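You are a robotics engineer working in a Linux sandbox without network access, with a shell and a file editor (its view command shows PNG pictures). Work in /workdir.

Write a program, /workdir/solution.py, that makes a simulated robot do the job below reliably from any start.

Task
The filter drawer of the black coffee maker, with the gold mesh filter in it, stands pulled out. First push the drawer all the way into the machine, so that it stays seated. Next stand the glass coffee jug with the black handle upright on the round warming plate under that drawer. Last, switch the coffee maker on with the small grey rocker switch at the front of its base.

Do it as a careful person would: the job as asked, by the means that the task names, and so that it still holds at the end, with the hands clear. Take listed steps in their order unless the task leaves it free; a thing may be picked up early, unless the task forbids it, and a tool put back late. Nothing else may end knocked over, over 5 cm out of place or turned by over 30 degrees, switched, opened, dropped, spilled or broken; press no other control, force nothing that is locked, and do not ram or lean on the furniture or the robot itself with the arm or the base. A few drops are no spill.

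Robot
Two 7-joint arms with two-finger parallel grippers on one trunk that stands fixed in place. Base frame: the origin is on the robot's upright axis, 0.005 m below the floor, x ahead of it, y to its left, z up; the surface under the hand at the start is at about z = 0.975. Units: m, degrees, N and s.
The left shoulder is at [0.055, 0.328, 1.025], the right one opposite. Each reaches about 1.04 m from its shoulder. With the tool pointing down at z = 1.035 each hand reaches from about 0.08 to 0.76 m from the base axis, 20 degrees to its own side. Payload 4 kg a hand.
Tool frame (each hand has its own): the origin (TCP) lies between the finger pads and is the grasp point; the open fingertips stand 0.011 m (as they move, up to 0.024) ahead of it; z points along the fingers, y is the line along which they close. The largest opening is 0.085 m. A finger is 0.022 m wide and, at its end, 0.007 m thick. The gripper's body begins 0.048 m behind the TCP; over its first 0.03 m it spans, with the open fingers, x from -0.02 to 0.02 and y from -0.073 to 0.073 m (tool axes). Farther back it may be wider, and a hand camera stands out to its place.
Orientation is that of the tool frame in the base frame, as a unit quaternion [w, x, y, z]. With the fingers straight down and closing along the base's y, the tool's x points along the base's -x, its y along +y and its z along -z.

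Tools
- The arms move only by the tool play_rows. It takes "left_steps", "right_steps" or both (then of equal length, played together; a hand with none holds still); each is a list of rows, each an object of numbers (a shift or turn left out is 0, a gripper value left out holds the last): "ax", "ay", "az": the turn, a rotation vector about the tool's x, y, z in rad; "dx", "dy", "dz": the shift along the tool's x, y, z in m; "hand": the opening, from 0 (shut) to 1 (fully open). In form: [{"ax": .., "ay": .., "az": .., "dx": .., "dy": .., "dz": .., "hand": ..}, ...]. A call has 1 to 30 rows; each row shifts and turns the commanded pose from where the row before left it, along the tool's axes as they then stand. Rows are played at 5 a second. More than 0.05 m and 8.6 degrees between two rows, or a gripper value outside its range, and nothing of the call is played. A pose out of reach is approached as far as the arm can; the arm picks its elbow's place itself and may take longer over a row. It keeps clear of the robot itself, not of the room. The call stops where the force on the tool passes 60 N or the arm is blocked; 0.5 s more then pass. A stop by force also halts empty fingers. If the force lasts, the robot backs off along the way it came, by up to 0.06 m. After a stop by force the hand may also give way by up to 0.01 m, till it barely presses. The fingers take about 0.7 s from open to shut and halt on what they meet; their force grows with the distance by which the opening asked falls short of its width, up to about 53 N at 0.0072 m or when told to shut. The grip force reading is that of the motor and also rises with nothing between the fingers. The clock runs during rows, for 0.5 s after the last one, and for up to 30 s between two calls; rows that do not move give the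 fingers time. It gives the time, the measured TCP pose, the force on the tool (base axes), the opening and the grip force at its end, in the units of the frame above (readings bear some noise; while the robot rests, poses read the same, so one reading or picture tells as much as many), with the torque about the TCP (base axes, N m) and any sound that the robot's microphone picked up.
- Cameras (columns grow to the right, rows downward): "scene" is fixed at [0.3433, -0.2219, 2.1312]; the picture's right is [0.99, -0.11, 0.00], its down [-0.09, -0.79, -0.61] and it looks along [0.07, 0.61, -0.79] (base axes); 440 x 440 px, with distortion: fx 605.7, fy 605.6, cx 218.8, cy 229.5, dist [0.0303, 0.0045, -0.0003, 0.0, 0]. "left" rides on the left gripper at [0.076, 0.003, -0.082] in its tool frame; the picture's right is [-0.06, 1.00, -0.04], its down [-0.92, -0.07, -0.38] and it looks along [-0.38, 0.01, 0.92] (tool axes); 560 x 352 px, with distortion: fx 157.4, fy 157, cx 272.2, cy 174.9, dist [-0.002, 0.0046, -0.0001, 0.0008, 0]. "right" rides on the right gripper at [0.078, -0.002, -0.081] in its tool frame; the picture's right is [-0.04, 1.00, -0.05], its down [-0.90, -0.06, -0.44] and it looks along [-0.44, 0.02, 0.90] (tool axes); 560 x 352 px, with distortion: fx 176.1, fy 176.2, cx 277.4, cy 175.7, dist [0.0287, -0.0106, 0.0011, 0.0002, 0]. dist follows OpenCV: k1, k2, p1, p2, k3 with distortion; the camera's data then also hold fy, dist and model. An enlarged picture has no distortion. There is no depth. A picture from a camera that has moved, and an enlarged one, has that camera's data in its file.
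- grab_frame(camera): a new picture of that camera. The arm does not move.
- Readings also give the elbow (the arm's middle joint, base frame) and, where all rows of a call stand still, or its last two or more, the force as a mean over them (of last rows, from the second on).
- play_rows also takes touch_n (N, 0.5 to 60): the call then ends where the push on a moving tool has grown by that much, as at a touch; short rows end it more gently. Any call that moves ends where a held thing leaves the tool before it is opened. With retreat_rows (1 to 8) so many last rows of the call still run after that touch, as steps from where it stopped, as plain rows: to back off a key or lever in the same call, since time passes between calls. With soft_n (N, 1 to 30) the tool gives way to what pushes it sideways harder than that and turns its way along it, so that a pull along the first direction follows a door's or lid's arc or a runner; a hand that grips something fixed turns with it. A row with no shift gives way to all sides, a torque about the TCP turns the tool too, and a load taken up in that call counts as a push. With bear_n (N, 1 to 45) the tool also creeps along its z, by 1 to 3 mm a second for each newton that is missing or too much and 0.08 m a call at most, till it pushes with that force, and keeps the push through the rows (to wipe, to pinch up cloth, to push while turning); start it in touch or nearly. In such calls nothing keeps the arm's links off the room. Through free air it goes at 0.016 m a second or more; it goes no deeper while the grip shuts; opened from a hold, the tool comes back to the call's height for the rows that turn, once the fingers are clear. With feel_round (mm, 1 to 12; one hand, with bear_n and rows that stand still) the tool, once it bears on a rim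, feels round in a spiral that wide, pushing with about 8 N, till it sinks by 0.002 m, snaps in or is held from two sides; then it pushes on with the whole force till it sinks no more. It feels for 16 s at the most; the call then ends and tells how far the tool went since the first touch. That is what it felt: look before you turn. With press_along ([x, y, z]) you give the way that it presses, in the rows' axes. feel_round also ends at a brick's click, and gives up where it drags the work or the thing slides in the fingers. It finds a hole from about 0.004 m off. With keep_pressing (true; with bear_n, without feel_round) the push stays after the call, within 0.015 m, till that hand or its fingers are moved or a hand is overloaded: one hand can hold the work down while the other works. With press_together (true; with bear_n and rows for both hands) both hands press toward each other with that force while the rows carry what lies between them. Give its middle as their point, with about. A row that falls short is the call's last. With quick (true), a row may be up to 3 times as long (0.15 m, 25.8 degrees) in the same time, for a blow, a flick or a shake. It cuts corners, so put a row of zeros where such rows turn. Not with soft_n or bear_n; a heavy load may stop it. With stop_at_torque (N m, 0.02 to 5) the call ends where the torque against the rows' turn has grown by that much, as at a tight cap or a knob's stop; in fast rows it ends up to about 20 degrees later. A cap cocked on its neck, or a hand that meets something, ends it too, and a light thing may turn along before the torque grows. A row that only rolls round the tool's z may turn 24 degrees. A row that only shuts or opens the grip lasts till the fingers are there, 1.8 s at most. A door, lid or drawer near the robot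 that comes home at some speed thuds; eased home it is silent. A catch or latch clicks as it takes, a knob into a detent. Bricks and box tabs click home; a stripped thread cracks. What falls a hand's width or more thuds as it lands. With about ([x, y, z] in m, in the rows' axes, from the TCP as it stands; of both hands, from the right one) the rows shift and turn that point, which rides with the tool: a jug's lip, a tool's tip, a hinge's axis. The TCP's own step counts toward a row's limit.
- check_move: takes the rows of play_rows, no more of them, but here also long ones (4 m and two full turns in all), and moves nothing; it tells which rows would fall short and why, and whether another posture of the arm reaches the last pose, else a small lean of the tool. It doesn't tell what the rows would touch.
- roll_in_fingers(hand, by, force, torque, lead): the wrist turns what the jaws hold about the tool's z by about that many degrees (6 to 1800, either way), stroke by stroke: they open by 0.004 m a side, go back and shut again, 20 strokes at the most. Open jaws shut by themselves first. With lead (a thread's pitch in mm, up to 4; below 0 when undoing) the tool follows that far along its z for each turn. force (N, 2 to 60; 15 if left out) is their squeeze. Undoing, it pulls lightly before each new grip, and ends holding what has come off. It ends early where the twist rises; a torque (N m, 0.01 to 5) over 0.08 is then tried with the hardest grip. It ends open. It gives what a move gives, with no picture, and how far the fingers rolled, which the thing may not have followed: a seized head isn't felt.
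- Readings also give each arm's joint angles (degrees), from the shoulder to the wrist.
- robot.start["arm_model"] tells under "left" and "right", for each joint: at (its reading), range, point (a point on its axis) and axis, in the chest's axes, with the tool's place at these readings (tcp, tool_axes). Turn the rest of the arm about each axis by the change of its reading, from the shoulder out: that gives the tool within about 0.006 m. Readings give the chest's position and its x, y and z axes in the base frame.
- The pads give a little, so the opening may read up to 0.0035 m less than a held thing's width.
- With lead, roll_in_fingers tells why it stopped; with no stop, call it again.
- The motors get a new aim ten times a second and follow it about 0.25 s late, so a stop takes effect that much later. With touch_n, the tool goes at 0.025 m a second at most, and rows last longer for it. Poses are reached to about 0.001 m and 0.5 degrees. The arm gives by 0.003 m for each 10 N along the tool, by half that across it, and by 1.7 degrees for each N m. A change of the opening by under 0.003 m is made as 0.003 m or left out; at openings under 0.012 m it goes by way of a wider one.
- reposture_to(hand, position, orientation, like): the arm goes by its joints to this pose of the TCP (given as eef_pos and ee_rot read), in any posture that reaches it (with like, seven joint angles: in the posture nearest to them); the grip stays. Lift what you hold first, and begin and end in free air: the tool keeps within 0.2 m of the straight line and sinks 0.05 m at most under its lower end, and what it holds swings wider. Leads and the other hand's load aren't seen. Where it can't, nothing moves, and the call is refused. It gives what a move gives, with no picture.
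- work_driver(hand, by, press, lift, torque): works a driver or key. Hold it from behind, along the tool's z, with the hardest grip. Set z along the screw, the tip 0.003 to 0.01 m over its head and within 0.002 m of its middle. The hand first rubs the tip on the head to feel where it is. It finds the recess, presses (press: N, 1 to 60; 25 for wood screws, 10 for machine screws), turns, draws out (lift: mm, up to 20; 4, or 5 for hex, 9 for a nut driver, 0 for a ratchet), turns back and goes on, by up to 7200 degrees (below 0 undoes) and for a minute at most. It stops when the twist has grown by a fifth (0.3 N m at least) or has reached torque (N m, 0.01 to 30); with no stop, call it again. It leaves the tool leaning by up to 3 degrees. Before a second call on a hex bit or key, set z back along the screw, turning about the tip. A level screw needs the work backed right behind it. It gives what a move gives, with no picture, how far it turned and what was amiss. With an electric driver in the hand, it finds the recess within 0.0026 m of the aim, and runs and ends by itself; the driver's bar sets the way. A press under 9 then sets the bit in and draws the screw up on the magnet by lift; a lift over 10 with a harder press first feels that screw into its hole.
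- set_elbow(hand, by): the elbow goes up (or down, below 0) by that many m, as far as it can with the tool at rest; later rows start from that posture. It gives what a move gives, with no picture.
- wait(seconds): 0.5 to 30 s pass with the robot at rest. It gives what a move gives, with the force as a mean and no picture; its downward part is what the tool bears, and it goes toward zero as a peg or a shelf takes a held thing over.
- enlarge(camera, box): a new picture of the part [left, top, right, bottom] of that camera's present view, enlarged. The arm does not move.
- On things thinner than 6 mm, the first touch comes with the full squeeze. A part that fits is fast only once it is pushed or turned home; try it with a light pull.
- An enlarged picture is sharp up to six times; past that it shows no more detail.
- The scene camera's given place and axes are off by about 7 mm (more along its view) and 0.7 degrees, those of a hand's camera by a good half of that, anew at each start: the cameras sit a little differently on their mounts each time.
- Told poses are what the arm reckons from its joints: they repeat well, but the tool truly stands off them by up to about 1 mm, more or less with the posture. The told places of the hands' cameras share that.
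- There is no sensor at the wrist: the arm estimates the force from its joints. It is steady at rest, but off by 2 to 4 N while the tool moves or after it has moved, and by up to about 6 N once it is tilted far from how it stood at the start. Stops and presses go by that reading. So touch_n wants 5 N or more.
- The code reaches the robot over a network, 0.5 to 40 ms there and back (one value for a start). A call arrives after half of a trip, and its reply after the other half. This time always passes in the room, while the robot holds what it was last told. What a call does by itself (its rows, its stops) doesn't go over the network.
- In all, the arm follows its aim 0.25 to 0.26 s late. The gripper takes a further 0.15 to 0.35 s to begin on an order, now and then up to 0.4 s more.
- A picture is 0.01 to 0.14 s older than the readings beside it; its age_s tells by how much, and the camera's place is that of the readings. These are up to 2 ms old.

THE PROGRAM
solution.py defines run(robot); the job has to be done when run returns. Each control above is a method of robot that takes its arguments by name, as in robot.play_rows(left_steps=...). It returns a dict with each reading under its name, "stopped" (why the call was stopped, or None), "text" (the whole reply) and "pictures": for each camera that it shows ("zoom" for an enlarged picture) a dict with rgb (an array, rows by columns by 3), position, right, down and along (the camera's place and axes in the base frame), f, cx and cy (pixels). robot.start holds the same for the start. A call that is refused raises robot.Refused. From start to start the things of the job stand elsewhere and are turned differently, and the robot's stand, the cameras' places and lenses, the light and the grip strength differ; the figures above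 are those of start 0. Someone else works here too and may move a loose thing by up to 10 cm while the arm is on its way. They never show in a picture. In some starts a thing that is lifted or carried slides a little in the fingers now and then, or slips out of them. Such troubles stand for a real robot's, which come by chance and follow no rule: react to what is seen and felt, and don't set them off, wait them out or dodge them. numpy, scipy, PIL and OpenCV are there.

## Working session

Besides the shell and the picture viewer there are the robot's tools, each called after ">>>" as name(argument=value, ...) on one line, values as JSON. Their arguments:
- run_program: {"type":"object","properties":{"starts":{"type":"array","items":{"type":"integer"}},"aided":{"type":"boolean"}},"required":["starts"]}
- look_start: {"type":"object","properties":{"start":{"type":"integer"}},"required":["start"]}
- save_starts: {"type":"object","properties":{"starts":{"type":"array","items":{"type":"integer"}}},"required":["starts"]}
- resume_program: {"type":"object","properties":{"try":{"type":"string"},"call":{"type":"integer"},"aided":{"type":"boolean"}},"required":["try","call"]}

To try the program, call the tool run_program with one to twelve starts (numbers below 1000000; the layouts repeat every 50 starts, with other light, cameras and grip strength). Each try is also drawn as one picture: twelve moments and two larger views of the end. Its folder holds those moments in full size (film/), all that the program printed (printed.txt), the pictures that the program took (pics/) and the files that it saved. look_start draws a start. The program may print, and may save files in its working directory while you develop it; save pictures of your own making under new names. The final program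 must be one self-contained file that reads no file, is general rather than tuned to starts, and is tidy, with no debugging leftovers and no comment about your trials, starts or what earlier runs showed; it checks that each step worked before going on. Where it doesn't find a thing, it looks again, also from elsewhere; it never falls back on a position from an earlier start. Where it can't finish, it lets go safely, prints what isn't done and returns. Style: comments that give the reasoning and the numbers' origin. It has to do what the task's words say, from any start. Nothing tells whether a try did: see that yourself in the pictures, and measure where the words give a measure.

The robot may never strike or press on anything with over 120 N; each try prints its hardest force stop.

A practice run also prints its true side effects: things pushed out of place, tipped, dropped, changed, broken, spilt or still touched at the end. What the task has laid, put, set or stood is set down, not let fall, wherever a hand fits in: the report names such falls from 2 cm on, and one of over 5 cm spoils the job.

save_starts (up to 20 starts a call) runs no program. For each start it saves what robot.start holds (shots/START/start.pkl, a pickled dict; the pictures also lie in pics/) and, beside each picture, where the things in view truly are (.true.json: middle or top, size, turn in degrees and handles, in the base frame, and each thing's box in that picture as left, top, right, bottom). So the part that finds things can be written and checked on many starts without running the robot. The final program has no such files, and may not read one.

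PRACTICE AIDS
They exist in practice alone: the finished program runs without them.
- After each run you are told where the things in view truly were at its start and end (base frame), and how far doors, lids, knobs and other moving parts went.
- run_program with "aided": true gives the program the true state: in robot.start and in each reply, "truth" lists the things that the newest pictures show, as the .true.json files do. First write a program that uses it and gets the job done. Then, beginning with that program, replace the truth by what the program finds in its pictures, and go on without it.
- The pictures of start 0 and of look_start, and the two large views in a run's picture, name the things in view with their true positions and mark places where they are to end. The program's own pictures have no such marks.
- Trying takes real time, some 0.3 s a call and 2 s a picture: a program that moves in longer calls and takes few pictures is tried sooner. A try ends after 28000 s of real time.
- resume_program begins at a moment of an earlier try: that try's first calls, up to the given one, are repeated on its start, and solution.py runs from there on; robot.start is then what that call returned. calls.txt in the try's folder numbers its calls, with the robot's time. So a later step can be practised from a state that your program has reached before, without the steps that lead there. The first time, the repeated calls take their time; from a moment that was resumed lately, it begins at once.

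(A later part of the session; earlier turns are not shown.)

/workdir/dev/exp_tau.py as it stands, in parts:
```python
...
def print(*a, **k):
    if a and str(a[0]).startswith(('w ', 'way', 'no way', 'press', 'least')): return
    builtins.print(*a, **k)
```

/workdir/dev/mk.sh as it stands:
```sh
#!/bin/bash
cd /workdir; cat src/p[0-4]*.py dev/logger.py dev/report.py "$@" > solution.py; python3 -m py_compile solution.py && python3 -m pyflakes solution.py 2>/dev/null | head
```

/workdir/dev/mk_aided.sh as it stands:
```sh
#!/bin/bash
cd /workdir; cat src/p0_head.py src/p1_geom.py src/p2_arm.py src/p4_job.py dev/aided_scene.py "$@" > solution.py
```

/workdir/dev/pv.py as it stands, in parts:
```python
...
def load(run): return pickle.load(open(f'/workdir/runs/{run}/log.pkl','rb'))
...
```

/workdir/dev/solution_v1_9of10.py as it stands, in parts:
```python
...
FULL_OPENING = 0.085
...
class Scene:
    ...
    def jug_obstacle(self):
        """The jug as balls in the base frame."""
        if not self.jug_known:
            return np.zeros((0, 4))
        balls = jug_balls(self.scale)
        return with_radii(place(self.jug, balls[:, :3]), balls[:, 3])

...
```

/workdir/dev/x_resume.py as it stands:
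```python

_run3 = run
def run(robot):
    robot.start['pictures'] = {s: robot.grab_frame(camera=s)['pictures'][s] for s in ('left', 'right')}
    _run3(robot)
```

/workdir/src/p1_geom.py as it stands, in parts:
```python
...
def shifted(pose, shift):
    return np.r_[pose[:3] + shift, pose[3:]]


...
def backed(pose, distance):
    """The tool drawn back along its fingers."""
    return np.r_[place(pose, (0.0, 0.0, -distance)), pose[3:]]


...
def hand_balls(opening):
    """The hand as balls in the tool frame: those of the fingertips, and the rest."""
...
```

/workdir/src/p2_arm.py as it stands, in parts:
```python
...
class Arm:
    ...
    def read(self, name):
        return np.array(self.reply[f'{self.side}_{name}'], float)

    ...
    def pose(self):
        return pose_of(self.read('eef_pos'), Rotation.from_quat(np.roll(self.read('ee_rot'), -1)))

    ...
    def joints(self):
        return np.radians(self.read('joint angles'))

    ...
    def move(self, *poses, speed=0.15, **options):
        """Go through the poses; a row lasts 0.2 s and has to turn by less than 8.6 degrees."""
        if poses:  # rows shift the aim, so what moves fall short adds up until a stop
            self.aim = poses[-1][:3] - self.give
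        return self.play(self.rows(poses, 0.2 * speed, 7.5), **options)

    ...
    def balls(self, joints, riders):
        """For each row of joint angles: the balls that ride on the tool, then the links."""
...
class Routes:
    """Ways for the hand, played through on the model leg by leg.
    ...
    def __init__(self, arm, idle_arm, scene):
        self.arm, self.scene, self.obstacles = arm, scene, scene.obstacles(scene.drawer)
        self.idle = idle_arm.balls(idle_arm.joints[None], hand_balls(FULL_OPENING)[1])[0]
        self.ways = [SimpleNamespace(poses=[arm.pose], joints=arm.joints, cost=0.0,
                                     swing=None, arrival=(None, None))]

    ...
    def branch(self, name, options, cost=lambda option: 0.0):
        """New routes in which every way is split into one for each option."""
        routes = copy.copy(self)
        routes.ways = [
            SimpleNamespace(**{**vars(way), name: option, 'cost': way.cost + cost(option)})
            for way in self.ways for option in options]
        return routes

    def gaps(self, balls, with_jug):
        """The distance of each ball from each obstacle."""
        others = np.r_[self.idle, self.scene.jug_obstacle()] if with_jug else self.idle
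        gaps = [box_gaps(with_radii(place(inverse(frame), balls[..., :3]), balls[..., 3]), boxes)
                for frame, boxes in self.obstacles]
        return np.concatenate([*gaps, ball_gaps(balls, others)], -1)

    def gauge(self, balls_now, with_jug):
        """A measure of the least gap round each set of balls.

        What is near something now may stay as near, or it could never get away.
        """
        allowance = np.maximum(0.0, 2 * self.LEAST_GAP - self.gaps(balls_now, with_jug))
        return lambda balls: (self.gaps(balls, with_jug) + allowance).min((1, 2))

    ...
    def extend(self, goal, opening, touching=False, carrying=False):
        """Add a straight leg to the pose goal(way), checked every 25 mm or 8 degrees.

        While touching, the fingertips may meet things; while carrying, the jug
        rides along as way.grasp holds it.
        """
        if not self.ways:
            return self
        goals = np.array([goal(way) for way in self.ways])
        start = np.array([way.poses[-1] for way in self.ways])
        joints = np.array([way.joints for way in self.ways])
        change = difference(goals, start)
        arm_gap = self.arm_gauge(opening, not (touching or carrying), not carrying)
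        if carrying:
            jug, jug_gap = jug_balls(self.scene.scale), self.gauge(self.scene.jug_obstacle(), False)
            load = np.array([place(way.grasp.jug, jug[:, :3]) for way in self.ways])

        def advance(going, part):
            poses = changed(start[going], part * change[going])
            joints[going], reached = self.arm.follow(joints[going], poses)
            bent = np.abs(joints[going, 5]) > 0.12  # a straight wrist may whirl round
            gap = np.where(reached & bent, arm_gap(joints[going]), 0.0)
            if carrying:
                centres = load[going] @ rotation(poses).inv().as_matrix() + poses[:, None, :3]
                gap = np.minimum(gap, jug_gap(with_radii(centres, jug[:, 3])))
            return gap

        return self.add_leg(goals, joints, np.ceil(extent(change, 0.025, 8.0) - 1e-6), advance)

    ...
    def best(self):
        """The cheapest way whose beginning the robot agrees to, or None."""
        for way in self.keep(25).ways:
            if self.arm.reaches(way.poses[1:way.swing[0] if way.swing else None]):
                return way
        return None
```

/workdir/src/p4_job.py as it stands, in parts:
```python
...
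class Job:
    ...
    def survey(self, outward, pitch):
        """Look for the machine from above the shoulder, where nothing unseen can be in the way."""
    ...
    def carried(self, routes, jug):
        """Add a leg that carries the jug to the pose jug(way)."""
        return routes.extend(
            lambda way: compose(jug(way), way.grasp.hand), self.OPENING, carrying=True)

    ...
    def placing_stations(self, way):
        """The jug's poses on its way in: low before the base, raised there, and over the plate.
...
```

```bash
cd /workdir && cat dev/fake.py dev/fk.sh dev/why.py dev/why_log.py dev/sq.py; sed -n 80,122p src/p4_job.py
```

```text
"""Offline kinematic stand-in for the robot, to test the planner."""
import sys,pickle,time,io,contextlib,numpy as np
sys.path.insert(0,'/workdir/dev')
from tab import truth
import glob, types
src=''.join(open(f).read() for f in sorted(glob.glob('/workdir/src/p[0-4]*.py')))
S=types.ModuleType('S'); exec(compile(src,'S','exec'),S.__dict__)
def true_state(T):
    dr = T['filter drawer']; c = T['coffee carafe']
    a = -np.array(dr['axis']); a /= np.linalg.norm(a)
    k = dr['shut_open'][1] / 0.133
    o = np.array(dr['handles'][0]) + a * (dr['now'] + 0.108 * k); o[2] -= 0.278 * k
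    h = c['yaw'] - 90; d = np.array([np.cos(np.radians(h)), np.sin(np.radians(h)), 0])
    jug = np.r_[(np.array(c['centre']) - 0.0235 * k * d)[:2], o[2], h, 0, 0]
    return np.r_[o, np.degrees(np.arctan2(a[1], a[0])), 0, 0], k, dr['now'] / k, jug
S.Job.bear_down=lambda *a:None
def set_machine(sc,arm,*a):
    f=arm.robot; e=sc.estimate
    e.assume('scale',f.k,None); e.assume('machine',S.shifted(f.m,(0,0,-S.COUNTER_HEIGHT*f.k)),None); e.assume('drawer',f.d,None); e.assume('rocker',f.r,None)
    if sc.kitchen is None: sc.kitchen=sc.machine
    return True
def find_jug(sc,arm):
    f=arm.robot
    if not sc.jug_known and not getattr(sc,'viewed',False): sc.viewed=True; return False
    sc.expect_jug(f.jug); sc.jug_known=True; return True
for n in ('find_machine','see_machine','see_base','see_rocker'): setattr(S.Scene,n,set_machine)
S.Scene.see_pads=lambda *a:None
S.Scene.find_jug=find_jug
S.Scene.jug_in_place=lambda sc,arm:(sc.expect_jug(arm.robot.jug),True)[1]
S.Scene.see_held_jug=lambda sc,arm,hold:(sc.expect_jug(arm.robot.jug),True)[1]
_best=S.Routes.best
def best(self):
    w=_best(self); n=len(self.ways)
    if w is None: print('-',end=' '); return w
    tag='turn%.0f'%w.turn[0] if hasattr(w,'turn') else 'place%d'%w.heading if hasattr(w,'grasp') else 'sq' if hasattr(w,'squeeze') else 'push%d/%d'%(w.yaw,w.pitch) if hasattr(w,'pitch') else None
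    if tag: print(tag+('s' if w.swing else ''),'c%.1f'%w.cost,'' if n>=25 else 'n%d'%n,end='; ')
    return w
S.Routes.best=best
class Fake:
    class Refused(Exception): pass
    def __init__(s,n,jug=None,move=None):
        s.start=pickle.load(open(f'/workdir/shots/{n}/start.pkl','rb')); s.now=dict(s.start)
        s.arms={k:S.Arm(s,k) for k in('left','right')}
        s.m,s.k,s.d,s.jug=true_state(truth(n)); s.hold=None; s.r=-12
        if jug is None: j=S.compose(S.inverse(s.m),s.jug); jug=np.r_[j[:2]/s.k,j[3]]
        if move is not None: s.m=s.m+np.r_[move,0,0]
        s.jug=np.r_[S.place(s.m,s.k*np.r_[jug[:2],0]),s.m[3]+jug[2],0,0]
    def reposture_to(s,hand,position,orientation,like):
        a=s.arms[hand]; a.reply=s.now; s.gap(a,np.linspace(a.joints,np.radians(like),20))
        s.now=dict(s.now); s.now.update({hand+'_eef_pos':position,hand+'_ee_rot':orientation,hand+'_joint angles':like,'stopped':None}); return s.now
    n=0
    def gap(s,a,q):
        s.n+=1
        b=a.balls(q,S.hand_balls(a.opening)[1]); b[...,:3]=S.place(S.inverse(s.m),b[...,:3]); g=S.box_gaps(b,s.k*np.array(S.KITCHEN))
        if g.min()<s.least[0]: s.least=(round(g.min(),3),[int(x) for x in np.unravel_index(g.argmin(),g.shape)[1:]],s.n)
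    least=(1,0)
    def check_move(s,**k): return {'text':''}
    def play_rows(s,left_steps=None,right_steps=None,**o):
        side='left' if left_steps else 'right'; a=s.arms[side]; a.reply=s.now; p=a.pose; q=a.joints[None]; w=a.opening
        for r in left_steps or right_steps:
            g=lambda *k:[r.get(x,0) for x in k]
            assert np.linalg.norm(g('dx','dy','dz'))<=0.05 and np.degrees(np.linalg.norm(g('ax','ay','az')))<8.6
            p=S.compose(p,S.pose_of(g('dx','dy','dz'),S.Rotation.from_rotvec(g('ax','ay','az'))))
            q,ok=a.follow(q,p[None])
            if not ok[0]: q,ok=a.follow(q,p[None])
            if not ok[0] and not getattr(s,'short',0): s.short=1; print('SHORT',np.degrees(q).round())
            s.gap(a,q)
            tip=S.place(S.inverse(s.m),S.place(p,(0,0,0.024)))/s.k
            if abs(tip[2]-0.285)<0.02 and abs(tip[1])<0.03 and tip[0]>-0.099: s.d=0
            if tip[2]<0.048 and tip[0]>-0.112: s.r=12
            if s.hold is not None: s.jug=S.compose(p,s.hold)
            if 'hand' in r:
                w=r['hand']*0.085; s.hold=None
                l=S.place(S.inverse(s.jug),p[:3])/s.k
                if w==0 and np.hypot(*l[:2])<0.11 and 0.1<l[2]<0.16:
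                    s.hold=S.compose(S.inverse(p),s.jug); w=s.k*(0.007 if np.hypot(*l[:2])<0.07 else 0.014)
                elif w>0: s.jug[2]=s.m[2]+(0.043*s.k if s.jug[2]>s.m[2]+0.015 else 0)
        s.now=dict(s.now); s.now.update({side+'_eef_pos':p[:3],side+'_ee_rot':np.roll(S.rotation(p).as_quat(),1),side+'_joint angles':np.degrees(q[0]),side+'_gripper_width':w,'stopped':None})
        return s.now
def one(a):
    o=io.StringIO(); t=time.time()
    with contextlib.redirect_stdout(o): f=Fake(*case(a)); j=S.compose(S.inverse(f.m),f.jug); S.run(f)
    return f'== {a} L{case(a)[0]} jug {j[:2]/f.k} {j[3]:.0f} {time.time()-t:.0f}s {f.least} '+o.getvalue().replace('\n',' | ')+'\n'
def case(a):
    """'n': layout n as it is; 'n:seed': the robot's stand jittered; 'n:seed:j': the jug anywhere too."""
    a=a.split(':'); n=int(a[0])
    if len(a)==1: return n,None,None
    r=np.random.default_rng([n,int(a[1])]); move=r.uniform(-1,1,4)*(0.01,0.01,0.01,1.0)
    if len(a)>2 and 'm' in a[2]: move*=(5,5,1,6)
    if len(a)==2 or 'j' not in a[2]: return n,None,move
    while True:
        j=np.array([r.uniform(-0.39,-0.17),r.uniform(-0.08,0.048),r.uniform(-180,180)]); h=j[:2]+0.115*np.array([np.cos(np.radians(j[2])),np.sin(np.radians(j[2]))])
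        if h[1]<0.12 and h[0]<-0.094 and h[1]>-0.18: return n,j,move
if __name__=='__main__':
    from multiprocessing import Pool
    with Pool(2) as P:
        for r in P.imap(one,sys.argv[1:]): print(r,end='',flush=True)
#!/bin/bash
cd /workdir; OMP_NUM_THREADS=1 timeout 560 python3 dev/fake.py "$@" > /tmp/f.txt; echo "$(wc -l < /tmp/f.txt) cases, $(grep -c 'Not done' /tmp/f.txt) not done, $(grep -c SHORT /tmp/f.txt) short, $(grep -o 'turn' /tmp/f.txt | wc -l) turns"; grep -E "${SHOW:-Not done|SHORT}" /tmp/f.txt | sed 's/Not done:[^(]*/ND/' | cut -c1-230 | head -${N:-25}
import sys,collections; sys.path.insert(0,'/workdir/dev')
import fake; from fake import *
OB=['BASE','COLUMN','TANK','HOUSING','SHOULDER','LID','DRAWER','PULL','wall','counter','cabinet','cabhandle','mat','potlid','ornam','rack']
REST=['body']*3+['wrist']*3+['camera']*2+['module']*2+['plug']*2+['knuckle']*6+['wristj']+['fore']*4+['elbow']+['upper']*3
C=collections.Counter(); last={}
def gauge(self,balls_now,with_jug):
    allowance=np.maximum(0.0,2*self.LEAST_GAP-self.gaps(balls_now,with_jug))
    def f(balls):
        g=self.gaps(balls,with_jug)+allowance; n=g.shape[1]; nb=sum(len(b) for _,b in self.obstacles)
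        names=REST if n==len(REST) else ['tip']*12+REST if n==len(REST)+12 else ['jug']*n
        for r,ok in zip(g,last['ok'] if len(last.get('ok',()))==len(g) else [True]*len(g)):
            if ok and r.min()<self.LEAST_GAP:
                i,j=np.unravel_index(r.argmin(),r.shape); C[names[i],OB[j] if j<len(OB) else 'zone' if j<nb else 'idle' if j<nb+len(self.idle) else 'JUG']+=1
        return g.min((1,2))
    return f
S.Routes.gauge=gauge
_f=S.Arm.follow
def follow(self,j,p,limited=True):
    q,ok=_f(self,j,p,limited); last['ok']=ok if limited else ()
    if limited:
        for x in q[~ok]: C['reach',tuple(int(i)+1 for i in np.flatnonzero(np.abs(x-self.limits).min(0)<0.01))]+=1
        C['straight','']+=int((ok&(np.abs(q[:,5])<=0.12)).sum())
    return q,ok
S.Arm.follow=follow
LEGS=[]; _a=S.Routes.add_leg
def add_leg(self,goals,*a):
    C.clear(); r=_a(self,goals,*a); f=sys._getframe(2)
    LEGS.append(f"   {sys._getframe(1).f_code.co_name}@{f.f_code.co_name}:{f.f_lineno} {len(goals)}->{len(r.ways)} "+' '.join(f'{k[0]}/{k[1]}:{v}' for k,v in C.most_common(6) if v)); return r
S.Routes.add_leg=add_leg
name=sys.argv[1]; _p=getattr(S.Job,name)
import os
def p(self,*a):
    LEGS.clear(); w=_p(self,*a)
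    if w is None or os.environ.get('ALL'):
        j=S.compose(S.inverse(self.scene.machine),self.scene.jug)
        last['msg']=(j[:2]/self.scene.scale,round(j[3]),'k %.2f'%self.scene.scale,self.scene.machine[:4],np.degrees(self.arm.joints).round(),S.compose(S.inverse(self.scene.machine),self.arm.pose),'\n'+'\n'.join(LEGS))
    return w
setattr(S.Job,name,p)
for n in sys.argv[2:]:
    last.pop('msg',0); print(one(n),*last.get('msg',()))
"""why_log.py PLAN RUN TRINDEX : the planner from a logged state."""
import sys; sys.path.insert(0,'/workdir/dev')
plan,run,idx=sys.argv[1:4]; del sys.argv[2:]
from why import *
D=pickle.load(open(f'/workdir/runs/{run}/log.pkl','rb')); t=D['tr'][int(idx)]
l=[l for l in D['log'] if l['clock']<=t['clock']][-1]
f=Fake(int(run.split('start')[1])%50); f.start=D['start']; job=S.Job(f)
if l['side']!='left': job.arm,job.idle_arm=job.idle_arm,job.arm
def setarm(arm,t):
    s=arm.side; arm.reply=dict(f.start); arm.reply.update({s+'_eef_pos':t['pose'][:3],s+'_ee_rot':np.roll(S.rotation(t['pose']).as_quat(),1),s+'_joint angles':np.degrees(t['q']),s+'_gripper_width':t['w']})
setarm(job.arm,t)
sc=job.scene; sc.estimate.values=l['prior'][0].copy(); sc.kitchen=sc.machine; sc.jug_known=bool(sc.estimate['jug'].any())
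for x in D['tr']: print(np.degrees(x['q0']).round(),np.degrees(x['q']).round(),x['pose'].round(2))
getattr(job,plan)(); print(*last.get('msg',()))
"""Side and top view of the pads at the rocker: sq.py RUN row row ..."""
from pv import *
ims=[]
for arg in sys.argv[1:]:
    if 'start' in arg: D=load(arg); m0,k,*_=true_state(D['log'][3]['T']); continue
    t=D['tr'][int(arg)]; sw=t['T']['coffee maker switch']; ax=np.array(sw['axis']); yaw=np.degrees(np.arctan2(ax[1],ax[0]))-90
    if abs(S.wrap(yaw-m0[3]))>90: yaw+=180
    m=np.r_[0,0,0,yaw,0,0]; m[:3]=sw['pivot']-S.place(m,k*np.array(S.ROCKER_PIVOT))
    H=S.compose(S.inverse(m),t['pose']); w=t['w']; tip=S.tip_reach(w)
    shapes=[(k*S.corners(S.BASE),(160,160,160)),(S.place(np.r_[k*np.array(S.ROCKER_PIVOT),0,0,sw['now']],k*S.corners(((-0.005,-0.0115,-0.011),(0.004,0.0115,0.011)))),(0,255,0))]
    shapes+=[(S.place(H,S.corners(((-0.011,w/2,tip-0.037),(0.011,w/2+0.007,tip)))*(1,s,1)),c) for s,c in((1,(0,0,255)),(-1,(255,128,0)))]
    im=np.zeros((620,320,3),np.uint8)
    for pts,c in shapes:
        for sub,j,o in((im[:340],2,335),(im[340:],1,140)):
            uv=np.c_[(pts[:,0]+0.125*k)*5000,o-pts[:,j]*5000].astype(int)
            for a in range(8):
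                for b in(1,2,4):
                    if not a&b: cv2.line(sub,tuple(map(int,uv[a])),tuple(map(int,uv[a|b])),c,1,cv2.LINE_AA)
    cv2.putText(im,f"{arg} {sw['now']} g{t['gf']:.0f} w{w*1e3:.1f}",(5,612),0,0.5,(255,255,255)); ims.append(im)
    print(arg,S.rotation(H).as_euler('ZYZ',degrees=True).round(),S.rotation(H).as_matrix()[:,1])
cv2.imwrite('/workdir/dev/v.png',np.hstack(ims))
                    for yaw, dip in ((20, 38), (28, 28), (5, 30))]

    def __init__(self, robot):
        self.arm, self.idle_arm = Arm(robot, 'left'), Arm(robot, 'right')
        self.scene = Scene()
        self.hold = None     # the hand's pose in the frame of the jug that it holds
        self.trail = []      # the poses of the jug since the hand went for it
        self.dead_ends = []  # poses of the jug from which there was no way onto the plate
        self.pushed = 0      # how often the drawer has been pushed
        self.squeezed = []   # for each squeeze, how far the fingers were told to close

    # ---- getting about and looking

    def routes(self):
        return Routes(self.arm, self.idle_arm, self.scene)

    def travel(self, *poses, **options):
        """A move on which nothing is meant to stop the hand."""
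        if not self.arm.move(*poses, **options):
            raise Mishap(self.arm.reply['stopped'])

    def go(self, plan):
        """Go along the way that plan() gives, to the end of its approach; None if there is none.

        Where the arm does not take the posture that was foreseen, the plan is made anew.
        """
        for _ in range(6):
            way, first = plan(), 1
            if way is None:
                break
            if way.swing:
                index, joints = way.swing
                self.travel(*way.poses[1:index])
                first = index + 1
                if not (self.arm.reposture(way.poses[index], joints)
                        and self.arm.reaches(way.poses[first:])):
                    continue
            index, joints = way.arrival
            self.travel(*way.poses[first:index])
            if index is None or not self.arm.strayed(joints):
                return way
        return None
```

```bash
cd /workdir && sed -n 25,85p src/p0_head.py; grep -n "def hand_balls" -A24 src/p1_geom.py; grep -n "def jug_balls" -A16 src/p1_geom.py; grep -n "def obstacles" -A22 src/p3_sight.py; cat dev/logger.py
```

```text
# The machine's frame: origin on the counter under the middle of the warming
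# plate, x into the machine, y to the left. Boxes are (low corner, high corner).
BASE = ((-0.0875, -0.159, 0.001), (0.15, 0.0815, 0.0405))
COLUMN = ((0.086, -0.159, 0.035), (0.15, 0.082, 0.34))
TANK = ((-0.0676, -0.155, 0.041), (0.0724, -0.0906, 0.244))
HOUSING = ((-0.073, -0.083, 0.23), (0.14, 0.082, 0.334))    # round the drawer
SHOULDER = ((-0.074, -0.159, 0.279), (0.14, -0.07, 0.334))  # over the tank
LID = ((-0.0785, -0.159, 0.326), (0.15, 0.0815, 0.3595))
DRAWER_FRONT = ((-0.082, -0.0695, 0.2296), (-0.073, 0.0695, 0.3216))
TRAY = ((-0.076, -0.066, 0.229), (0.06, 0.066, 0.27))
PULL = ((-0.113, -0.034, 0.2725), (-0.102, 0.034, 0.2835))  # the drawer's bar handle
DRAWER_TRAVEL = 0.133
PLATE_Z = 0.043
COUNTER_HEIGHT = 0.972  # grows and shrinks with the whole workplace
ROCKER_PIVOT = (-0.094, 0.0, 0.022)
ROCKER_SPOT = (-0.1013, 0.0, 0.026)  # where it is pressed: 6 mm under its top edge
ROCKER_THROW = 12                    # degrees to either side; with its top pressed in, it is on

# The kitchen corner round the machine, as generous zones to keep out of.
CABINET = ((-0.105, -2.0, 0.40), (1.0, 1.0, 2.0))
KITCHEN = (
    ((-2.0, 0.12, -1.0), (1.0, 1.0, 2.0)),        # side wall
    ((-0.445, -2.0, -1.0), (1.0, 1.0, 0.0)),      # counter
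    CABINET,
    ((-0.15, -2.0, 0.40), (1.0, -0.2, 2.0)),      # its handles
    ((-0.42, -2.0, 0.0), (1.0, -0.16, 0.06)),     # drying mat and baking sheets
    ((-0.37, -0.45, 0.0), (-0.09, -0.18, 0.17)),  # pot lid on them
    ((-0.03, -2.0, 0.0), (1.0, -0.16, 0.40)),     # ornaments at the back
    ((-0.26, -2.0, 0.0), (1.0, -0.66, 0.28)),     # glasses and dish rack
)
# The free counter up to the jug's height: kept out of as long as the jug isn't found.
JUG_ZONE = ((-0.52, -0.25, 0.0), (0.08, 0.12, 0.15))
# The same until the machine is found (base frame): all beside the robot's shoulders,
# and all that may stand on a counter.
UNSEEN = (((-1.0, 0.47, 0.0), (2.0, 2.0, 3.0)), ((-1.0, -2.0, 0.0), (2.0, -0.47, 3.0)),
          ((0.2, -2.0, 0.0), (2.0, 2.0, 1.15)))

# The jug's frame: origin in the middle of its foot, x toward the handle.
# Profiles are (radius, height); the handle is a bent rod through four points.
JUG_HEIGHT = 0.149
RIM_RADIUS = 0.0485  # to the middle of its wall
RIM_THICKNESS = 0.007
BELLY = ((0.053, 0.0), (0.06, 0.01), (0.067, 0.025), (0.0667, 0.065), (0.0594, 0.095),
         (0.051, 0.127))
COLLAR = ((0.0528, 0.1245), (0.0521, JUG_HEIGHT))
HANDLE = ((0.05, 0.0, 0.138), (0.092, 0.0, 0.133), (0.1035, 0.0, 0.123), (0.1043, 0.0, 0.0445))
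HANDLE_RADIUS = 0.007

# From the robot's data.
FULL_OPENING = 0.085
STROKE = 0.003  # the least step that the fingers make
FINGER_HALF_WIDTH, FINGER_THICKNESS = 0.011, 0.007


class GiveUp(Exception):
    """The job can't go on; the text says why."""


class Mishap(Exception):
    """A move went wrong in a way that another attempt can make good."""
119:def hand_balls(opening):
120-    """The hand as balls in the tool frame: those of the fingertips, and the rest."""
121-    tip, tips = tip_reach(opening), []
122-    rest = [beads((0, 0, -0.088), (0, 0, -0.15), 0.04, 3),                   # body
123-            beads((0, 0, -0.19), (0, 0, -0.27), 0.05, 3),                    # wrist
124-            beads((0.055, 0, -0.11), (0.082, 0, -0.102), 0.028, 2),          # camera
125-            beads((0.06, -0.025, -0.155), (0.06, 0.025, -0.155), 0.028, 2),  # wrist module
126-            beads((-0.036, 0, -0.095), (-0.036, 0, -0.11), 0.025, 2)]        # plug
127-    for side in (-1, 1):
128-        pad, knuckle = side * (opening / 2 + 0.004), side * (opening / 2 + 0.012)
129-        tips += [beads((x, pad, tip - 0.004), (x, pad, tip - 0.028), 0.006, 3)
130-                 for x in (-0.006, 0.006)]
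131-        rest.append(beads((0, knuckle, tip - 0.054), (0, side * 0.05, -0.078), 0.021, 3))
132-    return np.concatenate(tips), np.concatenate(rest)
133-
134-
135-def jug_balls(scale):
136-    """The jug as balls in its own frame; the foot, which touches down, is left out."""
137-    return scale * np.r_[with_radii(ring(0.032, 0.045, 8), 0.036),   # belly
138-                         with_radii(ring(0.03, 0.09, 6), 0.032),     # shoulder
139-                         with_radii(ring(0.045, 0.141, 16), 0.009),  # rim
140-                         beads(HANDLE[0], HANDLE[1], 0.008, 4),
141-                         beads(HANDLE[2], HANDLE[3], 0.008, 7)]
135:def jug_balls(scale):
136-    """The jug as balls in its own frame; the foot, which touches down, is left out."""
137-    return scale * np.r_[with_radii(ring(0.032, 0.045, 8), 0.036),   # belly
138-                         with_radii(ring(0.03, 0.09, 6), 0.032),     # shoulder
139-                         with_radii(ring(0.045, 0.141, 16), 0.009),  # rim
140-                         beads(HANDLE[0], HANDLE[1], 0.008, 4),
141-                         beads(HANDLE[2], HANDLE[3], 0.008, 7)]
382:    def obstacles(self, drawer):
383-        """Pairs of a frame and the boxes in it, with the drawer that far open."""
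384-        if self.kitchen is None:
385-            return [(np.zeros(6), np.array(UNSEEN))]
386-        out = np.array(((drawer, 0, 0), (0, 0, 0)))
387-        machine = [BASE, COLUMN, TANK, HOUSING, SHOULDER, LID, DRAWER_FRONT - out, PULL - out]
388-        kitchen = KITCHEN if self.jug_known else (*KITCHEN, JUG_ZONE)
389-        return [(self.machine, self.scale * np.array(machine)),
390-                (self.kitchen, self.scale * np.array(kitchen))]
391-
392-    def jug_obstacle(self):
393-        """The jug as balls in the base frame."""
394-        if not self.jug_known:
395-            return np.zeros((0, 4))
396-        balls = jug_balls(self.scale)
397-        return with_radii(place(self.jug, balls[:, :3]), balls[:, 3])
398-
399-    def fits(self, picture, parts, guesses, judged):
400-        """A fit from each guess; the first is the one that suits the judged parts best."""
401-        fits = [self.estimate.assuming(guess).fit(picture, parts) for guess in guesses]
402-        return sorted(fits, key=lambda fit: -fit.evidence(judged))
403-
404-    def accept(self, fit, *checks, least=FOUND):

# ---- practice logging
import pickle, time
np.set_printoptions(precision=1, suppress=True, linewidth=200)
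LOG, TR, TRUTH, JOB = [], [], {}, []
def true_state(T):
    dr = T['filter drawer']; c = T['coffee carafe']
    a = -np.array(dr['axis']); a /= np.linalg.norm(a)
    k = dr['shut_open'][1] / 0.133
    if 'warming plate' in T:
        k = (dr['handles'][0][2] - T['warming plate']['top'][2]) / 0.235
    o = np.array(dr['handles'][0]) + a * (dr['now'] + 0.108 * k); o[2] -= 0.278 * k
    h = c['yaw'] - 90; d = np.array([np.cos(np.radians(h)), np.sin(np.radians(h)), 0])
    jug = np.r_[(np.array(c['centre']) - 0.0235 * k * d)[:2], c['foot_top_z'][0], h, 0, 0]
    sw = T.get('coffee maker switch', {'now': -12})['now']
    return np.r_[o, np.degrees(np.arctan2(a[1], a[0])), 0, 0], k, dr['now'] / k, jug, sw
import sys
class Tap:
    """The robot, noting every picture."""
    def __init__(s, robot): s.robot = robot; TRUTH.update({t['name']: t for t in robot.start.get('truth', [])})
    def __getattr__(s, name): return getattr(s.robot, name)
    def enlarge(s, camera, box):
        r = s.robot.enlarge(camera=camera, box=box); f = sys._getframe(1); arm = f.f_locals['arm']
        names = []
        while f is not None and len(names) < 6: names.append(f.f_code.co_name); f = f.f_back
        seen = {t['name']: t for t in r.get('truth', [])}; TRUTH.update(seen)
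        LOG.append(dict(name='<'.join(names[1:]), side=camera, pic=r['pictures']['zoom'], pose=arm.pose, opening=arm.opening, T=dict(TRUTH), seen=list(seen), box=box,
                        prior=(JOB[0].scene.estimate.values.copy(), JOB[0].scene.estimate.covariance.copy()), clock=arm.reply['clock']))
        return r
_init = Job.__init__
def init(self, robot): _init(self, robot); JOB[:] = [self]
Job.__init__ = init
_play = Arm.play
def play(self, rows, **o):
    q0, pose0 = self.joints, self.pose
    r = _play(self, rows, **o)
    if not r and not ('left the tool' in self.reply['stopped'] and JOB[0].hold is None): print('STOP', self.reply['stopped'][:60], end='; ')
    TR.append(dict(pose=self.pose, q=self.joints, q0=q0, pose0=pose0, F=self.read('contact_force'), M=self.read('wrist_torque'), w=self.opening, gf=self.read('grip_force'), rows=rows, heard=self.reply.get('heard'), clock=self.reply['clock'], T={t['name']: t for t in self.reply.get('truth', []) if 'coffee' in t['name'] or 'drawer' in t['name']}))
    return r
Arm.play = play
_run = run
def run(robot):
    try: _run(Tap(robot))
    finally: pickle.dump(dict(start=robot.start, log=LOG, tr=TR), open('log.pkl', 'wb'))
```

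>>> save_starts(starts=[40,41,42,43,44,45,46,47,48,49])

```text
shots/40: start.pkl, pics/000_scene.true.json, pics/000_right.true.json, pics/000_left.true.json
shots/41: start.pkl, pics/000_scene.true.json, pics/000_right.true.json, pics/000_left.true.json
shots/42: start.pkl, pics/000_scene.true.json, pics/000_right.true.json, pics/000_left.true.json
shots/43: start.pkl, pics/000_scene.true.json, pics/000_right.true.json, pics/000_left.true.json
shots/44: start.pkl, pics/000_scene.true.json, pics/000_right.true.json, pics/000_left.true.json
shots/45: start.pkl, pics/000_scene.true.json, pics/000_right.true.json, pics/000_left.true.json
shots/46: start.pkl, pics/000_scene.true.json, pics/000_right.true.json, pics/000_left.true.json
shots/47: start.pkl, pics/000_scene.true.json, pics/000_right.true.json, pics/000_left.true.json
shots/48: start.pkl, pics/000_scene.true.json, pics/000_right.true.json, pics/000_left.true.json
shots/49: start.pkl, pics/000_scene.true.json, pics/000_right.true.json, pics/000_left.true.json
```

```bash
cd /workdir && ALL=1 OMP_NUM_THREADS=1 timeout 500 python3 dev/why.py plan_switching 44 44:1 44:2 2>&1 | cut -c1-220 | grep -v "approach:[0-9]* [0-9]*->[0-9]* *$"; dev/mk.sh dev/x_resume.py
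```

```text
== 44 L44 jug [-0.291  0.051] -135 4s (np.float64(-0.02), [8, 5], 251) push0/45s c2.0 ; place210 c6.7 n11; - - Not done: switch the coffee maker on (the hand has no way to the switch). | - 
 [0. 0.] -150 k 0.86 [ 0.831  0.304  0.848 -5.768] [-113.  -78.  -76.  102.  -93.   43. -160.] [ -0.124  -0.071   0.155  30.     -0.    120.   ] 
   extend@approach:530 747->249 fore/idle:498
   extend@approach:537 3->1 fore/idle:2
   extend@approach:540 6->0 fore/idle:6
   extend@approach:537 3->1 fore/idle:2
   extend@approach:540 6->0 fore/idle:5 camera/potlid:1
   extend@approach:545 249->0 fore/idle:116 camera/potlid:68 module/potlid:65
== 44:1 L44 jug [-0.291  0.051] -135 4s (np.float64(-0.02), [8, 5], 251) push0/45s c1.9 ; place210 c6.0 ; - - Not done: switch the coffee maker on (the hand has no way to the switch). | - 
 [0. 0.] -150 k 0.86 [ 0.829  0.309  0.838 -5.656] [-113.  -77.  -79.  104.  -94.   40. -157.] [ -0.124  -0.071   0.155  30.     -0.    120.   ] 
   extend@approach:530 747->249 camera/potlid:249 fore/idle:249
   extend@approach:537 3->1 camera/potlid:1 fore/idle:1
   extend@approach:540 6->0 fore/idle:6
   extend@approach:537 3->1 camera/potlid:1 fore/idle:1
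   extend@approach:540 6->0 fore/idle:5 camera/potlid:1
   extend@approach:545 249->0 fore/idle:115 camera/potlid:69 module/potlid:65
== 44:2 L44 jug [-0.291  0.051] -135 5s (np.float64(-0.02), [8, 5], 250) push0/45s c1.9 ; place210 c6.7 n12; - - Not done: switch the coffee maker on (the hand has no way to the switch). | - 
 [-0. -0.] -150 k 0.86 [ 0.827  0.312  0.852 -4.912] [-113.  -80.  -73.  103.  -93.   46. -161.] [ -0.124  -0.071   0.155  30.      0.    120.   ] 
   extend@approach:530 747->249 fore/idle:498
   extend@approach:537 3->1 fore/idle:2
   extend@approach:540 6->0 fore/idle:6
   extend@approach:537 3->1 fore/idle:2
   extend@approach:540 6->0 fore/idle:6
   extend@approach:545 249->0 fore/idle:114 camera/potlid:68 module/potlid:65 reach/(7,):2
```

>>> resume_program(try="066_start44", call=128, aided=true)

```text
start 44: the simulator could not run this start; take another
```

```bash
cd /workdir && cp dev/solution_v1_9of10.py solution.py && sed -n 142,378p src/p4_job.py; python3 - <<'E'
import pickle,numpy as np
for n in range(50):
    s=pickle.load(open(f'/workdir/shots/{n}/start.pkl','rb'))
    if n in (0,1,2,3,33,37,44,46): print(n,np.round(s['left_eef_pos'],2),np.round(s['right_eef_pos'],2),np.round(s['right_elbow'],2),np.round(s['left_elbow'],2))
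E
```

```text
    def view(self, target, distance, yaw, dip):
        """Bring the camera as near to that view of the target as there is room for."""
        def viewpoint(way):
            further, aside, steeper = way.change
            heading, pitch = self.scene.yaw + yaw + aside, dip + steeper
            eye = backed(tool_pose(self.scene.point(*target), heading, pitch), distance + further)
            # 17 degrees above the tool's axis is the middle of what the fingers leave in view.
            pose = tool_pose(eye[:3], heading, pitch + 17)
            return np.r_[place(pose, -self.arm.camera), pose[3:]]

        def plan():
            changes = list(itertools.product((0, 0.05), (0, -15, 15, -30, 30), (0, -12, 12, -24)))
            routes = self.routes().branch(
                'change', changes, lambda change: np.abs(change) @ (20, 0.04, 0.08))
            return routes.approach(viewpoint, self.arm.opening).best()

        self.go(plan)
        self.arm.grip(FULL_OPENING)  # shut fingers would hide the middle of the view

    def survey(self, outward, pitch):
        """Look for the machine from above the shoulder, where nothing unseen can be in the way."""
        side = 1 if self.arm.side == 'left' else -1
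        wrists = corners(((0.08, 0.25 * side, 1.56), (0.13, 0.2 * side, 1.62)))

        def lookout(way):  # the wrist is 0.31 m behind the TCP
            return backed(tool_pose(way.wrist, outward * side, pitch), -0.31)

        def plan():
            # First straight up, well over a jug's height: the fingers may begin in its mouth.
            routes = self.routes().extend(lambda way: raised(way.poses[0], 1.22), FULL_OPENING)
            routes = routes.branch('wrist', wrists, lambda at: 20 * np.abs(at - wrists[0]).sum())
            swung = routes.swing(lookout, FULL_OPENING)
            routes.extend(lookout, FULL_OPENING).ways += swung.ways
            return routes.best()

        if self.go(plan) is None:
            return False
        self.scene.see_pads(self.arm)
        return self.scene.find_machine(self.arm)

    def find_machine(self):
        """Look round with one hand after the other; the one whose shoulder is nearer works."""
        for outward, pitch, _ in itertools.product((10, -25), (41, 52), range(2)):
            if self.survey(outward, pitch):
                break
            self.arm, self.idle_arm = self.idle_arm, self.arm
        else:
            raise GiveUp('the coffee maker was not found')
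        own, other = (np.linalg.norm(arm.points[1] - self.scene.machine[:3])
                      for arm in (self.arm, self.idle_arm))
        if other < own:
            self.arm, self.idle_arm = self.idle_arm, self.arm
            self.survey(0, 41)

    def inspect(self, see, what, views):
        """Look from one view after the other; where all fail, find the machine afresh first."""
        for afresh in (False, True):
            if afresh:
                self.find_machine()
            for view in views:
                self.view(*view)
                if see(self.arm):
                    return
        raise GiveUp(f'{what} could not be made out')

    # ---- the drawer

    def drawer_is_shut(self):
        """Sight may be off by 4 mm, but seldom by 1.5: early on, that is worth a second push."""
        self.inspect(self.scene.see_machine, 'the drawer', self.DRAWER_VIEWS)
        return self.scene.drawer < (0.004 if self.pushed > 1 or self.squeezed else 0.0015)

    def pushing_pose(self, way, opening):
        """The shut fingertips on the front of the drawer when it is that far open.

        The fingers pass 4 mm over the drawer's handle, so they can't slip when they bear down.
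        """
        scene = self.scene
        yaw, pitch = np.radians((way.yaw, way.pitch))
        (front, _, _), (bar_x, _, bar_z) = DRAWER_FRONT[0], np.mean(PULL, 0)
        # A little to the right, toward the middle of the machine's footprint.
        bar = scene.point(bar_x - opening, -0.012, bar_z)
        over_bar = (FINGER_HALF_WIDTH + scene.scale * (PULL[1][2] - bar_z)) / np.cos(pitch) + 0.004
        # How far the fingers reach past the bar till a corner of theirs meets the front.
        ahead = (scene.scale * (front - bar_x) - FINGER_THICKNESS * np.sin(yaw)) / np.cos(yaw)
        reach = (ahead - FINGER_HALF_WIDTH * np.sin(pitch)) / np.cos(pitch)
        pose = tool_pose(bar + (0, 0, over_bar), scene.yaw + way.yaw, way.pitch)
        return backed(pose, tip_reach(0.0) - reach)

    def plan_pushing(self):
        def at_front(way):
            return self.pushing_pose(way, self.scene.drawer)

        routes = self.routes().branch('yaw', (0, 10, 20, 30), lambda yaw: 0.03 * yaw)
        routes = routes.branch('pitch', (45, 38, 30, 20), lambda pitch: 0.03 * abs(38 - pitch))
        routes = routes.approach(lambda way: backed(at_front(way), self.RUN_UP), 0.0)
        routes.extend(at_front, 0.0, touching=True)
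        routes.obstacles = self.scene.obstacles(0.0)  # the drawer goes in before the hand
        return routes.extend(lambda way: self.pushing_pose(way, 0.0), 0.0, touching=True).best()

    def push_drawer(self):
        """Push the drawer home, bearing down on its handle so that the light machine stays put."""
        arm, scene = self.arm, self.scene
        arm.grip(0.0)
        way = self.go(self.plan_pushing)
        if way is None:
            raise GiveUp('the hand has no way to the drawer')
        scene.see_base(arm, 0.004)
        self.travel(backed(self.pushing_pose(way, scene.drawer), 0.01), touch_n=10)
        arm.tare()
        self.travel(self.pushing_pose(way, scene.drawer), speed=0.02)
        pushes, floor = [0.0], self.pushing_pose(way, 0.0)[2] - 0.018
        # In three stretches with a look after each, as the seat moves if the machine slides.
        # The last aims 4 mm past the seat, which shows as 8 N more than the running drawer takes.
        for rest in (0.06, 0.015, -0.004):
            seat = self.pushing_pose(way, 0.0)
            limit = 40 if rest > 0 else np.median(pushes[-5:]) + 8  # a drawer takes up to 36 N
            for _ in range(60):
                to_go = (seat - arm.pose)[:3] @ scene.inward
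                if to_go <= rest or pushes[-1] >= limit:
                    break
                # A push 0.28 m up tips the machine back, a load before its feet tips it forward,
                # and its own weight holds 0.5 N m. Its feet hold 3 N and a fifth of the load.
                balance = (0.28 * pushes[-1] + 0.5) / (0.02 + to_go)
                self.bear_down(np.clip(min(balance, 5 * (pushes[-1] - 3)), 0, 35), floor)
                if not arm.nudge(0.004 * scene.inward, speed=0.005):  # eased home, with no thud
                    break
                pushes.append(arm.push @ scene.inward)
            scene.estimate.assume('drawer', max(to_go, 0.0) / scene.scale, 0.004)
            scene.see_base(arm, 0.004)
        self.pushed += 1
        self.leave_drawer(floor)

    def leave_drawer(self, floor):
        """Take the fingers off the drawer so that it stays seated."""
        arm, inward = self.arm, self.scene.inward
        seated = arm.pose
        # The push is eased to 9 N before the load comes off, or the machine would slide.
        self.press(-inward, 0.01, arm.push @ inward - 9)
        self.bear_down(0, floor)
        # As they rise off its handle, the fingers may drag a light drawer along. So they
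        # touch it home once more, with the millimetre to spare that the arm may fall short.
        arm.move(raised(arm.pose, arm.pose[2] + 0.015, slant=0.3), speed=0.02)
        arm.nudge(((seated - arm.pose)[:3] @ inward + 0.001) * inward, speed=0.01)
        arm.move(backed(arm.pose, self.RUN_UP), speed=0.08)

    # ---- the jug

    def jug_is_on_plate(self):
        scene = self.scene
        if not (scene.jug_known and scene.jug_in_place(self.arm) or scene.find_jug(self.arm)):
            self.inspect(scene.find_jug, 'an upright jug', self.JUG_VIEWS)
        x, y, z = scene.local(scene.jug[:3])
        return np.hypot(x, y) < 0.012 and z > PLATE_Z / 2  # so all of its foot is on the plate

    def routes_to_jug(self, grasps):
        """Ways to take the jug with one of those grasps and to lift it."""
        def taking(way):
            return compose(way.jug, way.grasp.hand)

        routes = self.routes().branch('jug', [self.scene.jug])
        routes = routes.branch('grasp', grasps, lambda grasp: grasp.cost)
        routes = routes.approach(lambda way: backed(taking(way), self.RUN_UP), self.OPENING)
        routes.extend(taking, self.OPENING, touching=True).keep(200)
        return self.carried(routes, lambda way: shifted(way.jug, (0, 0, self.LIFT)))

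    def carried(self, routes, jug):
        """Add a leg that carries the jug to the pose jug(way)."""
        return routes.extend(
            lambda way: compose(jug(way), way.grasp.hand), self.OPENING, carrying=True)

    def lifted_jug(self, spot, heading):
        """The jug's pose as it is carried over that spot of the machine's frame."""
        return np.r_[self.scene.point(*spot) + (0, 0, self.LIFT), self.scene.yaw + heading, 0, 0]

    def placing_stations(self, way):
        """The jug's poses on its way in: low before the base, raised there, and over the plate.

        It stays low for as long as it can, so that it has not far to fall.
        """
        x, y, z = self.scene.local(way.jug[:3])
        low = max(x, self.BEFORE_BASE - 0.04), np.clip(y, -0.05, 0.01), z
        return [self.lifted_jug(low, way.entry),
                self.lifted_jug((max(x, self.BEFORE_BASE), 0, PLATE_Z), way.entry),
                self.lifted_jug((0, 0, PLATE_Z), way.heading)]

    def plan_placing(self):
        routes = self.routes_to_jug(placing_grasps(self.scene.scale)).branch('entry', self.ENTRIES)
        routes = routes.branch('heading', self.HEADINGS, self.HEADINGS.get)
        for i in range(3):
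            self.carried(routes, lambda way, i=i: self.placing_stations(way)[i])
        return routes.best()

    def staging_poses(self):
        """Lifted poses from which the jug could be put in, and what that would cost.

        They are found backward: by taking the jug off the plate in thought.
        """
        routes = self.routes().branch('heading', self.HEADINGS, self.HEADINGS.get)
        routes = routes.branch('grasp', placing_grasps(self.scene.scale), lambda grasp: grasp.cost)
        routes = routes.swing(
            lambda way: compose(self.lifted_jug((0, 0, PLATE_Z), way.heading), way.grasp.hand),
            self.OPENING, imagined=True).keep(40).branch('entry', self.ENTRIES)
        self.carried(routes, lambda way: self.lifted_jug((self.BEFORE_BASE, 0, PLATE_Z), way.entry))
        routes = routes.keep(60).branch('spot', list(itertools.product(
            (self.BEFORE_BASE, -0.22, -0.27, -0.33), (-0.05, -0.02, 0.01), (0.0,))))
        for way in routes.ways:
            way.jug = shifted(self.lifted_jug(way.spot, way.entry), (0, 0, -self.LIFT))
        self.carried(routes, lambda way: self.placing_stations(way)[0])
        self.carried(routes, lambda way: shifted(way.jug, (0, 0, self.LIFT)))
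        routes.extend(
            lambda way: backed(way.poses[-1], self.RUN_UP + 0.01), self.OPENING, carrying=True)
        best = {}
        for way in routes.keep(None).ways:
            if all(extent(difference(way.jug, jug), 0.015, 10) > 1 for jug in self.dead_ends):
                best.setdefault(way.entry, way)
        return {tuple(shifted(way.jug, (0, 0, self.LIFT))): way.cost for way in best.values()}

    def turning_stations(self, way):
        """The jug's poses: where it has room to turn, half turned, turned, and over its goal."""
        pivot = self.lifted_jug(way.pivot, 0)[:3]
        spin, goal = way.turn
        stations = ((pivot, 0.0), (pivot, 0.5), (pivot, 1.0), (goal or pivot, 1.0))
        return [np.r_[position, way.jug[3] + part * spin, 0, 0] for position, part in stations]

    def plan_turning(self):
        """Stand the jug where it can be put in from; failing that, turn it part of the way."""
        jug, stagings = self.scene.jug, self.staging_poses()
        routes = self.routes_to_jug(turning_grasps(self.scene.scale))
        routes = routes.branch('pivot', self.PIVOTS).branch('turn', [(0.0, None)])
        self.carried(routes, lambda way: self.turning_stations(way)[0]).keep(300)
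        for rest in (0, 50, 110):  # the degrees that are left to the next grasp
            turns = {}
            for staging, cost in stagings.items():
                short = wrap(staging[3] - jug[3])
                for whole in (short, short - np.copysign(360, short)):  # either way round
                    if abs(whole) >= 1.3 * rest:
0 [0.37 0.33 1.13] [ 0.37 -0.34  1.13] [ 0.19 -0.57  1.34] [0.1  0.18 1.42]
1 [0.31 0.34 1.2 ] [0.37 0.07 1.2 ] [ 0.2  -0.16  1.38] [0.06 0.18 1.42]
2 [0.37 0.34 1.13] [ 0.37 -0.34  1.13] [ 0.19 -0.57  1.34] [0.1  0.18 1.41]
3 [0.3  0.35 1.23] [0.37 0.04 1.23] [ 0.2  -0.17  1.39] [0.04 0.21 1.43]
33 [0.33 0.43 1.22] [0.38 0.01 1.21] [ 0.18 -0.21  1.41] [0.04 0.33 1.44]
37 [0.49 0.23 1.13] [ 0.37 -0.34  1.13] [ 0.18 -0.57  1.35] [0.2  0.35 1.42]
44 [0.28 0.36 1.23] [0.38 0.03 1.2 ] [ 0.18 -0.2   1.41] [0.03 0.21 1.43]
46 [0.3  0.45 1.19] [0.46 0.03 1.19] [ 0.26 -0.17  1.36] [0.03 0.31 1.44]
```

```bash
cd /workdir && SHOW="Not done|SHORT|\(-0" N=60 dev/fk.sh $(seq 0 49); cp /tmp/f.txt /tmp/f_base.txt; python3 - <<'E'
import pickle,numpy as np
for n in range(50):
    s=pickle.load(open(f'/workdir/shots/{n}/start.pkl','rb'))
    if abs(s['right_eef_pos'][1]+0.336)>0.02: print(n,np.round(s['right_eef_pos'],2),end='; ')
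E
```

```text
29 cases, 0 not done, 0 short, 34 turns
== 4 L4 jug [-0.364 -0.051] -27 46s (np.float64(-0.006), [8, 5], 359) push0/38 c0.5 ; - turn-123s c3.2 ; place210 c3.1 ; sq c0.8 ; 
== 5 L5 jug [-0.358 -0.01 ] 119 38s (np.float64(-0.007), [23, 0], 1) push20/38 c1.0 ; - turn76 c7.6 n12; - turn15 c1.9 ; place203s c4.1 ; sq c1.7 ; 
== 17 L17 jug [-0.2   -0.028] 73 41s (np.float64(-0.018), [23, 0], 2) push0/38s c1.5 ; - - turn87s c6.1 ; - turn50 c2.3 ; place203s c4.0 ; sq c1.9 ; 
== 21 L21 jug [-0.239 -0.01 ] -18 27s (np.float64(-0.007), [23, 0], 1) push0/38 c0.4 ; - turn213 c7.9 ; place210s c5.1 ; sq c2.0 ; 
1 [0.37 0.07 1.2 ]; 3 [0.37 0.04 1.23]; 6 [0.38 0.01 1.21]; 7 [0.37 0.04 1.21]; 10 [0.38 0.01 1.22]; 12 [0.37 0.03 1.21]; 14 [0.38 0.03 1.2 ]; 16 [0.38 0.02 1.22]; 17 [0.38 0.01 1.22]; 19 [0.46 0.02 1.19]; 20 [0.38 0.01 1.23]; 24 [0.38 0.03 1.22]; 26 [0.37 0.04 1.2 ]; 28 [0.38 0.   1.24]; 32 [0.37 0.05 1.22]; 33 [0.38 0.01 1.21]; 34 [0.37 0.03 1.22]; 44 [0.38 0.03 1.2 ]; 46 [0.46 0.03 1.19]; 
```

```bash
cd /workdir && python3 - <<'E'
def sub(p,old,new):
    s=open(p).read(); assert s.count(old)==1,(old,s.count(old)); open(p,'w').write(s.replace(old,new))
A,J='src/p2_arm.py','src/p4_job.py'
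sub(A,"""        self.idle = idle_arm.balls(idle_arm.joints[None], hand_balls(FULL_OPENING)[1])[0]
""","""        self.idle = idle_arm.balls(idle_arm.joints[None], hand_balls(FULL_OPENING)[1])[0]
        self.jug = scene.jug_obstacle()
""")
sub(A,"np.r_[self.idle, self.scene.jug_obstacle()] if","np.r_[self.idle, self.jug] if")
sub(A,"self.gauge(self.scene.jug_obstacle(), False)","self.gauge(self.jug, False)")
sub(J,"""            self.carried(routes, lambda way, i=i: self.placing_stations(way)[i])
        return routes.best()
""","""            self.carried(routes, lambda way, i=i: self.placing_stations(way)[i])
        routes.jug = routes.jug[:0]  # when the hand backs off, the jug has left its present place
        return routes.extend(
            lambda way: backed(way.poses[-1], self.RUN_UP), self.OPENING, touching=True).best()
""")
sub(J,"""            self.survey(0, 41)

""","""            self.survey(0, 41)
        self.make_room()

    def make_room(self):
        \"\"\"Shift an idle hand from before the chest to its own side: it may box the other in.\"\"\"
        idle = self.idle_arm
        aside = (idle.points[1] - idle.pose[:3]) * (0, 1, 0)  # to the front of its shoulder
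        if abs(aside[1]) > abs(idle.pose[1]):
            routes = Routes(idle, self.arm, self.scene)
            routes = routes.branch('part', (1.0, 0.7, 0.4), lambda part: -10 * part)
            way = routes.extend(lambda way: shifted(idle.pose, way.part * aside), idle.opening).best()
            if way is not None:
                idle.move(way.poses[-1])

""")
E
awk 'length>100' src/*.py; grep -n "jug_obstacle" src/*.py; grep -n "def hand_balls" -B6 src/p1_geom.py | head -3
ALL=1 OMP_NUM_THREADS=1 timeout 500 python3 dev/why.py plan_switching 44 2>&1 | cut -c1-220 | grep -v "approach:[0-9]* [0-9]*->[0-9]* *$"
```

```text
            way = routes.extend(lambda way: shifted(idle.pose, way.part * aside), idle.opening).best()
src/p2_arm.py:187:        self.jug = scene.jug_obstacle()
src/p3_sight.py:392:    def jug_obstacle(self):
113-
114-    They swing on 57.5 mm links, from 11 mm when open to 24 mm when shut.
115-    """
== 44 L44 jug [-0.291  0.051] -135 22s (np.float64(0.01), [7, 0], 292) push0/38 c0.4 ; place203 c4.1 ; sq c1.9 ; 
 [-0. -0.] -157 k 0.86 [ 0.831  0.304  0.848 -5.768] [-126.  -56.  -84.   91.  -73.   63. -150.] [ -0.153  -0.037   0.171  20.      0.    145.   ] 
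   extend@approach:541 18->12 reach/(6, 7):6
   swing@approach:544 3486->1239 wristj/wall:1414 elbow/wall:747 camera/wall:86
   extend@approach:541 18->12 reach/(6, 7):6
   swing@approach:544 3464->1245 elbow/wall:1472 wristj/wall:747
   extend@approach:546 5715->3065 knuckle/PULL:1006 camera/wall:732 reach/(7,):359 elbow/wall:281 wristj/wall:221 module/wall:28
   extend@approach:546 3065->1891 camera/potlid:288 knuckle/PULL:248 straight/:234 tip/JUG:204 knuckle/JUG:63 elbow/wall:56
   extend@plan_switching:1619 1891->432 knuckle/JUG:1210 camera/wall:58 camera/JUG:57 straight/:44 module/PULL:40 body/JUG:23
```

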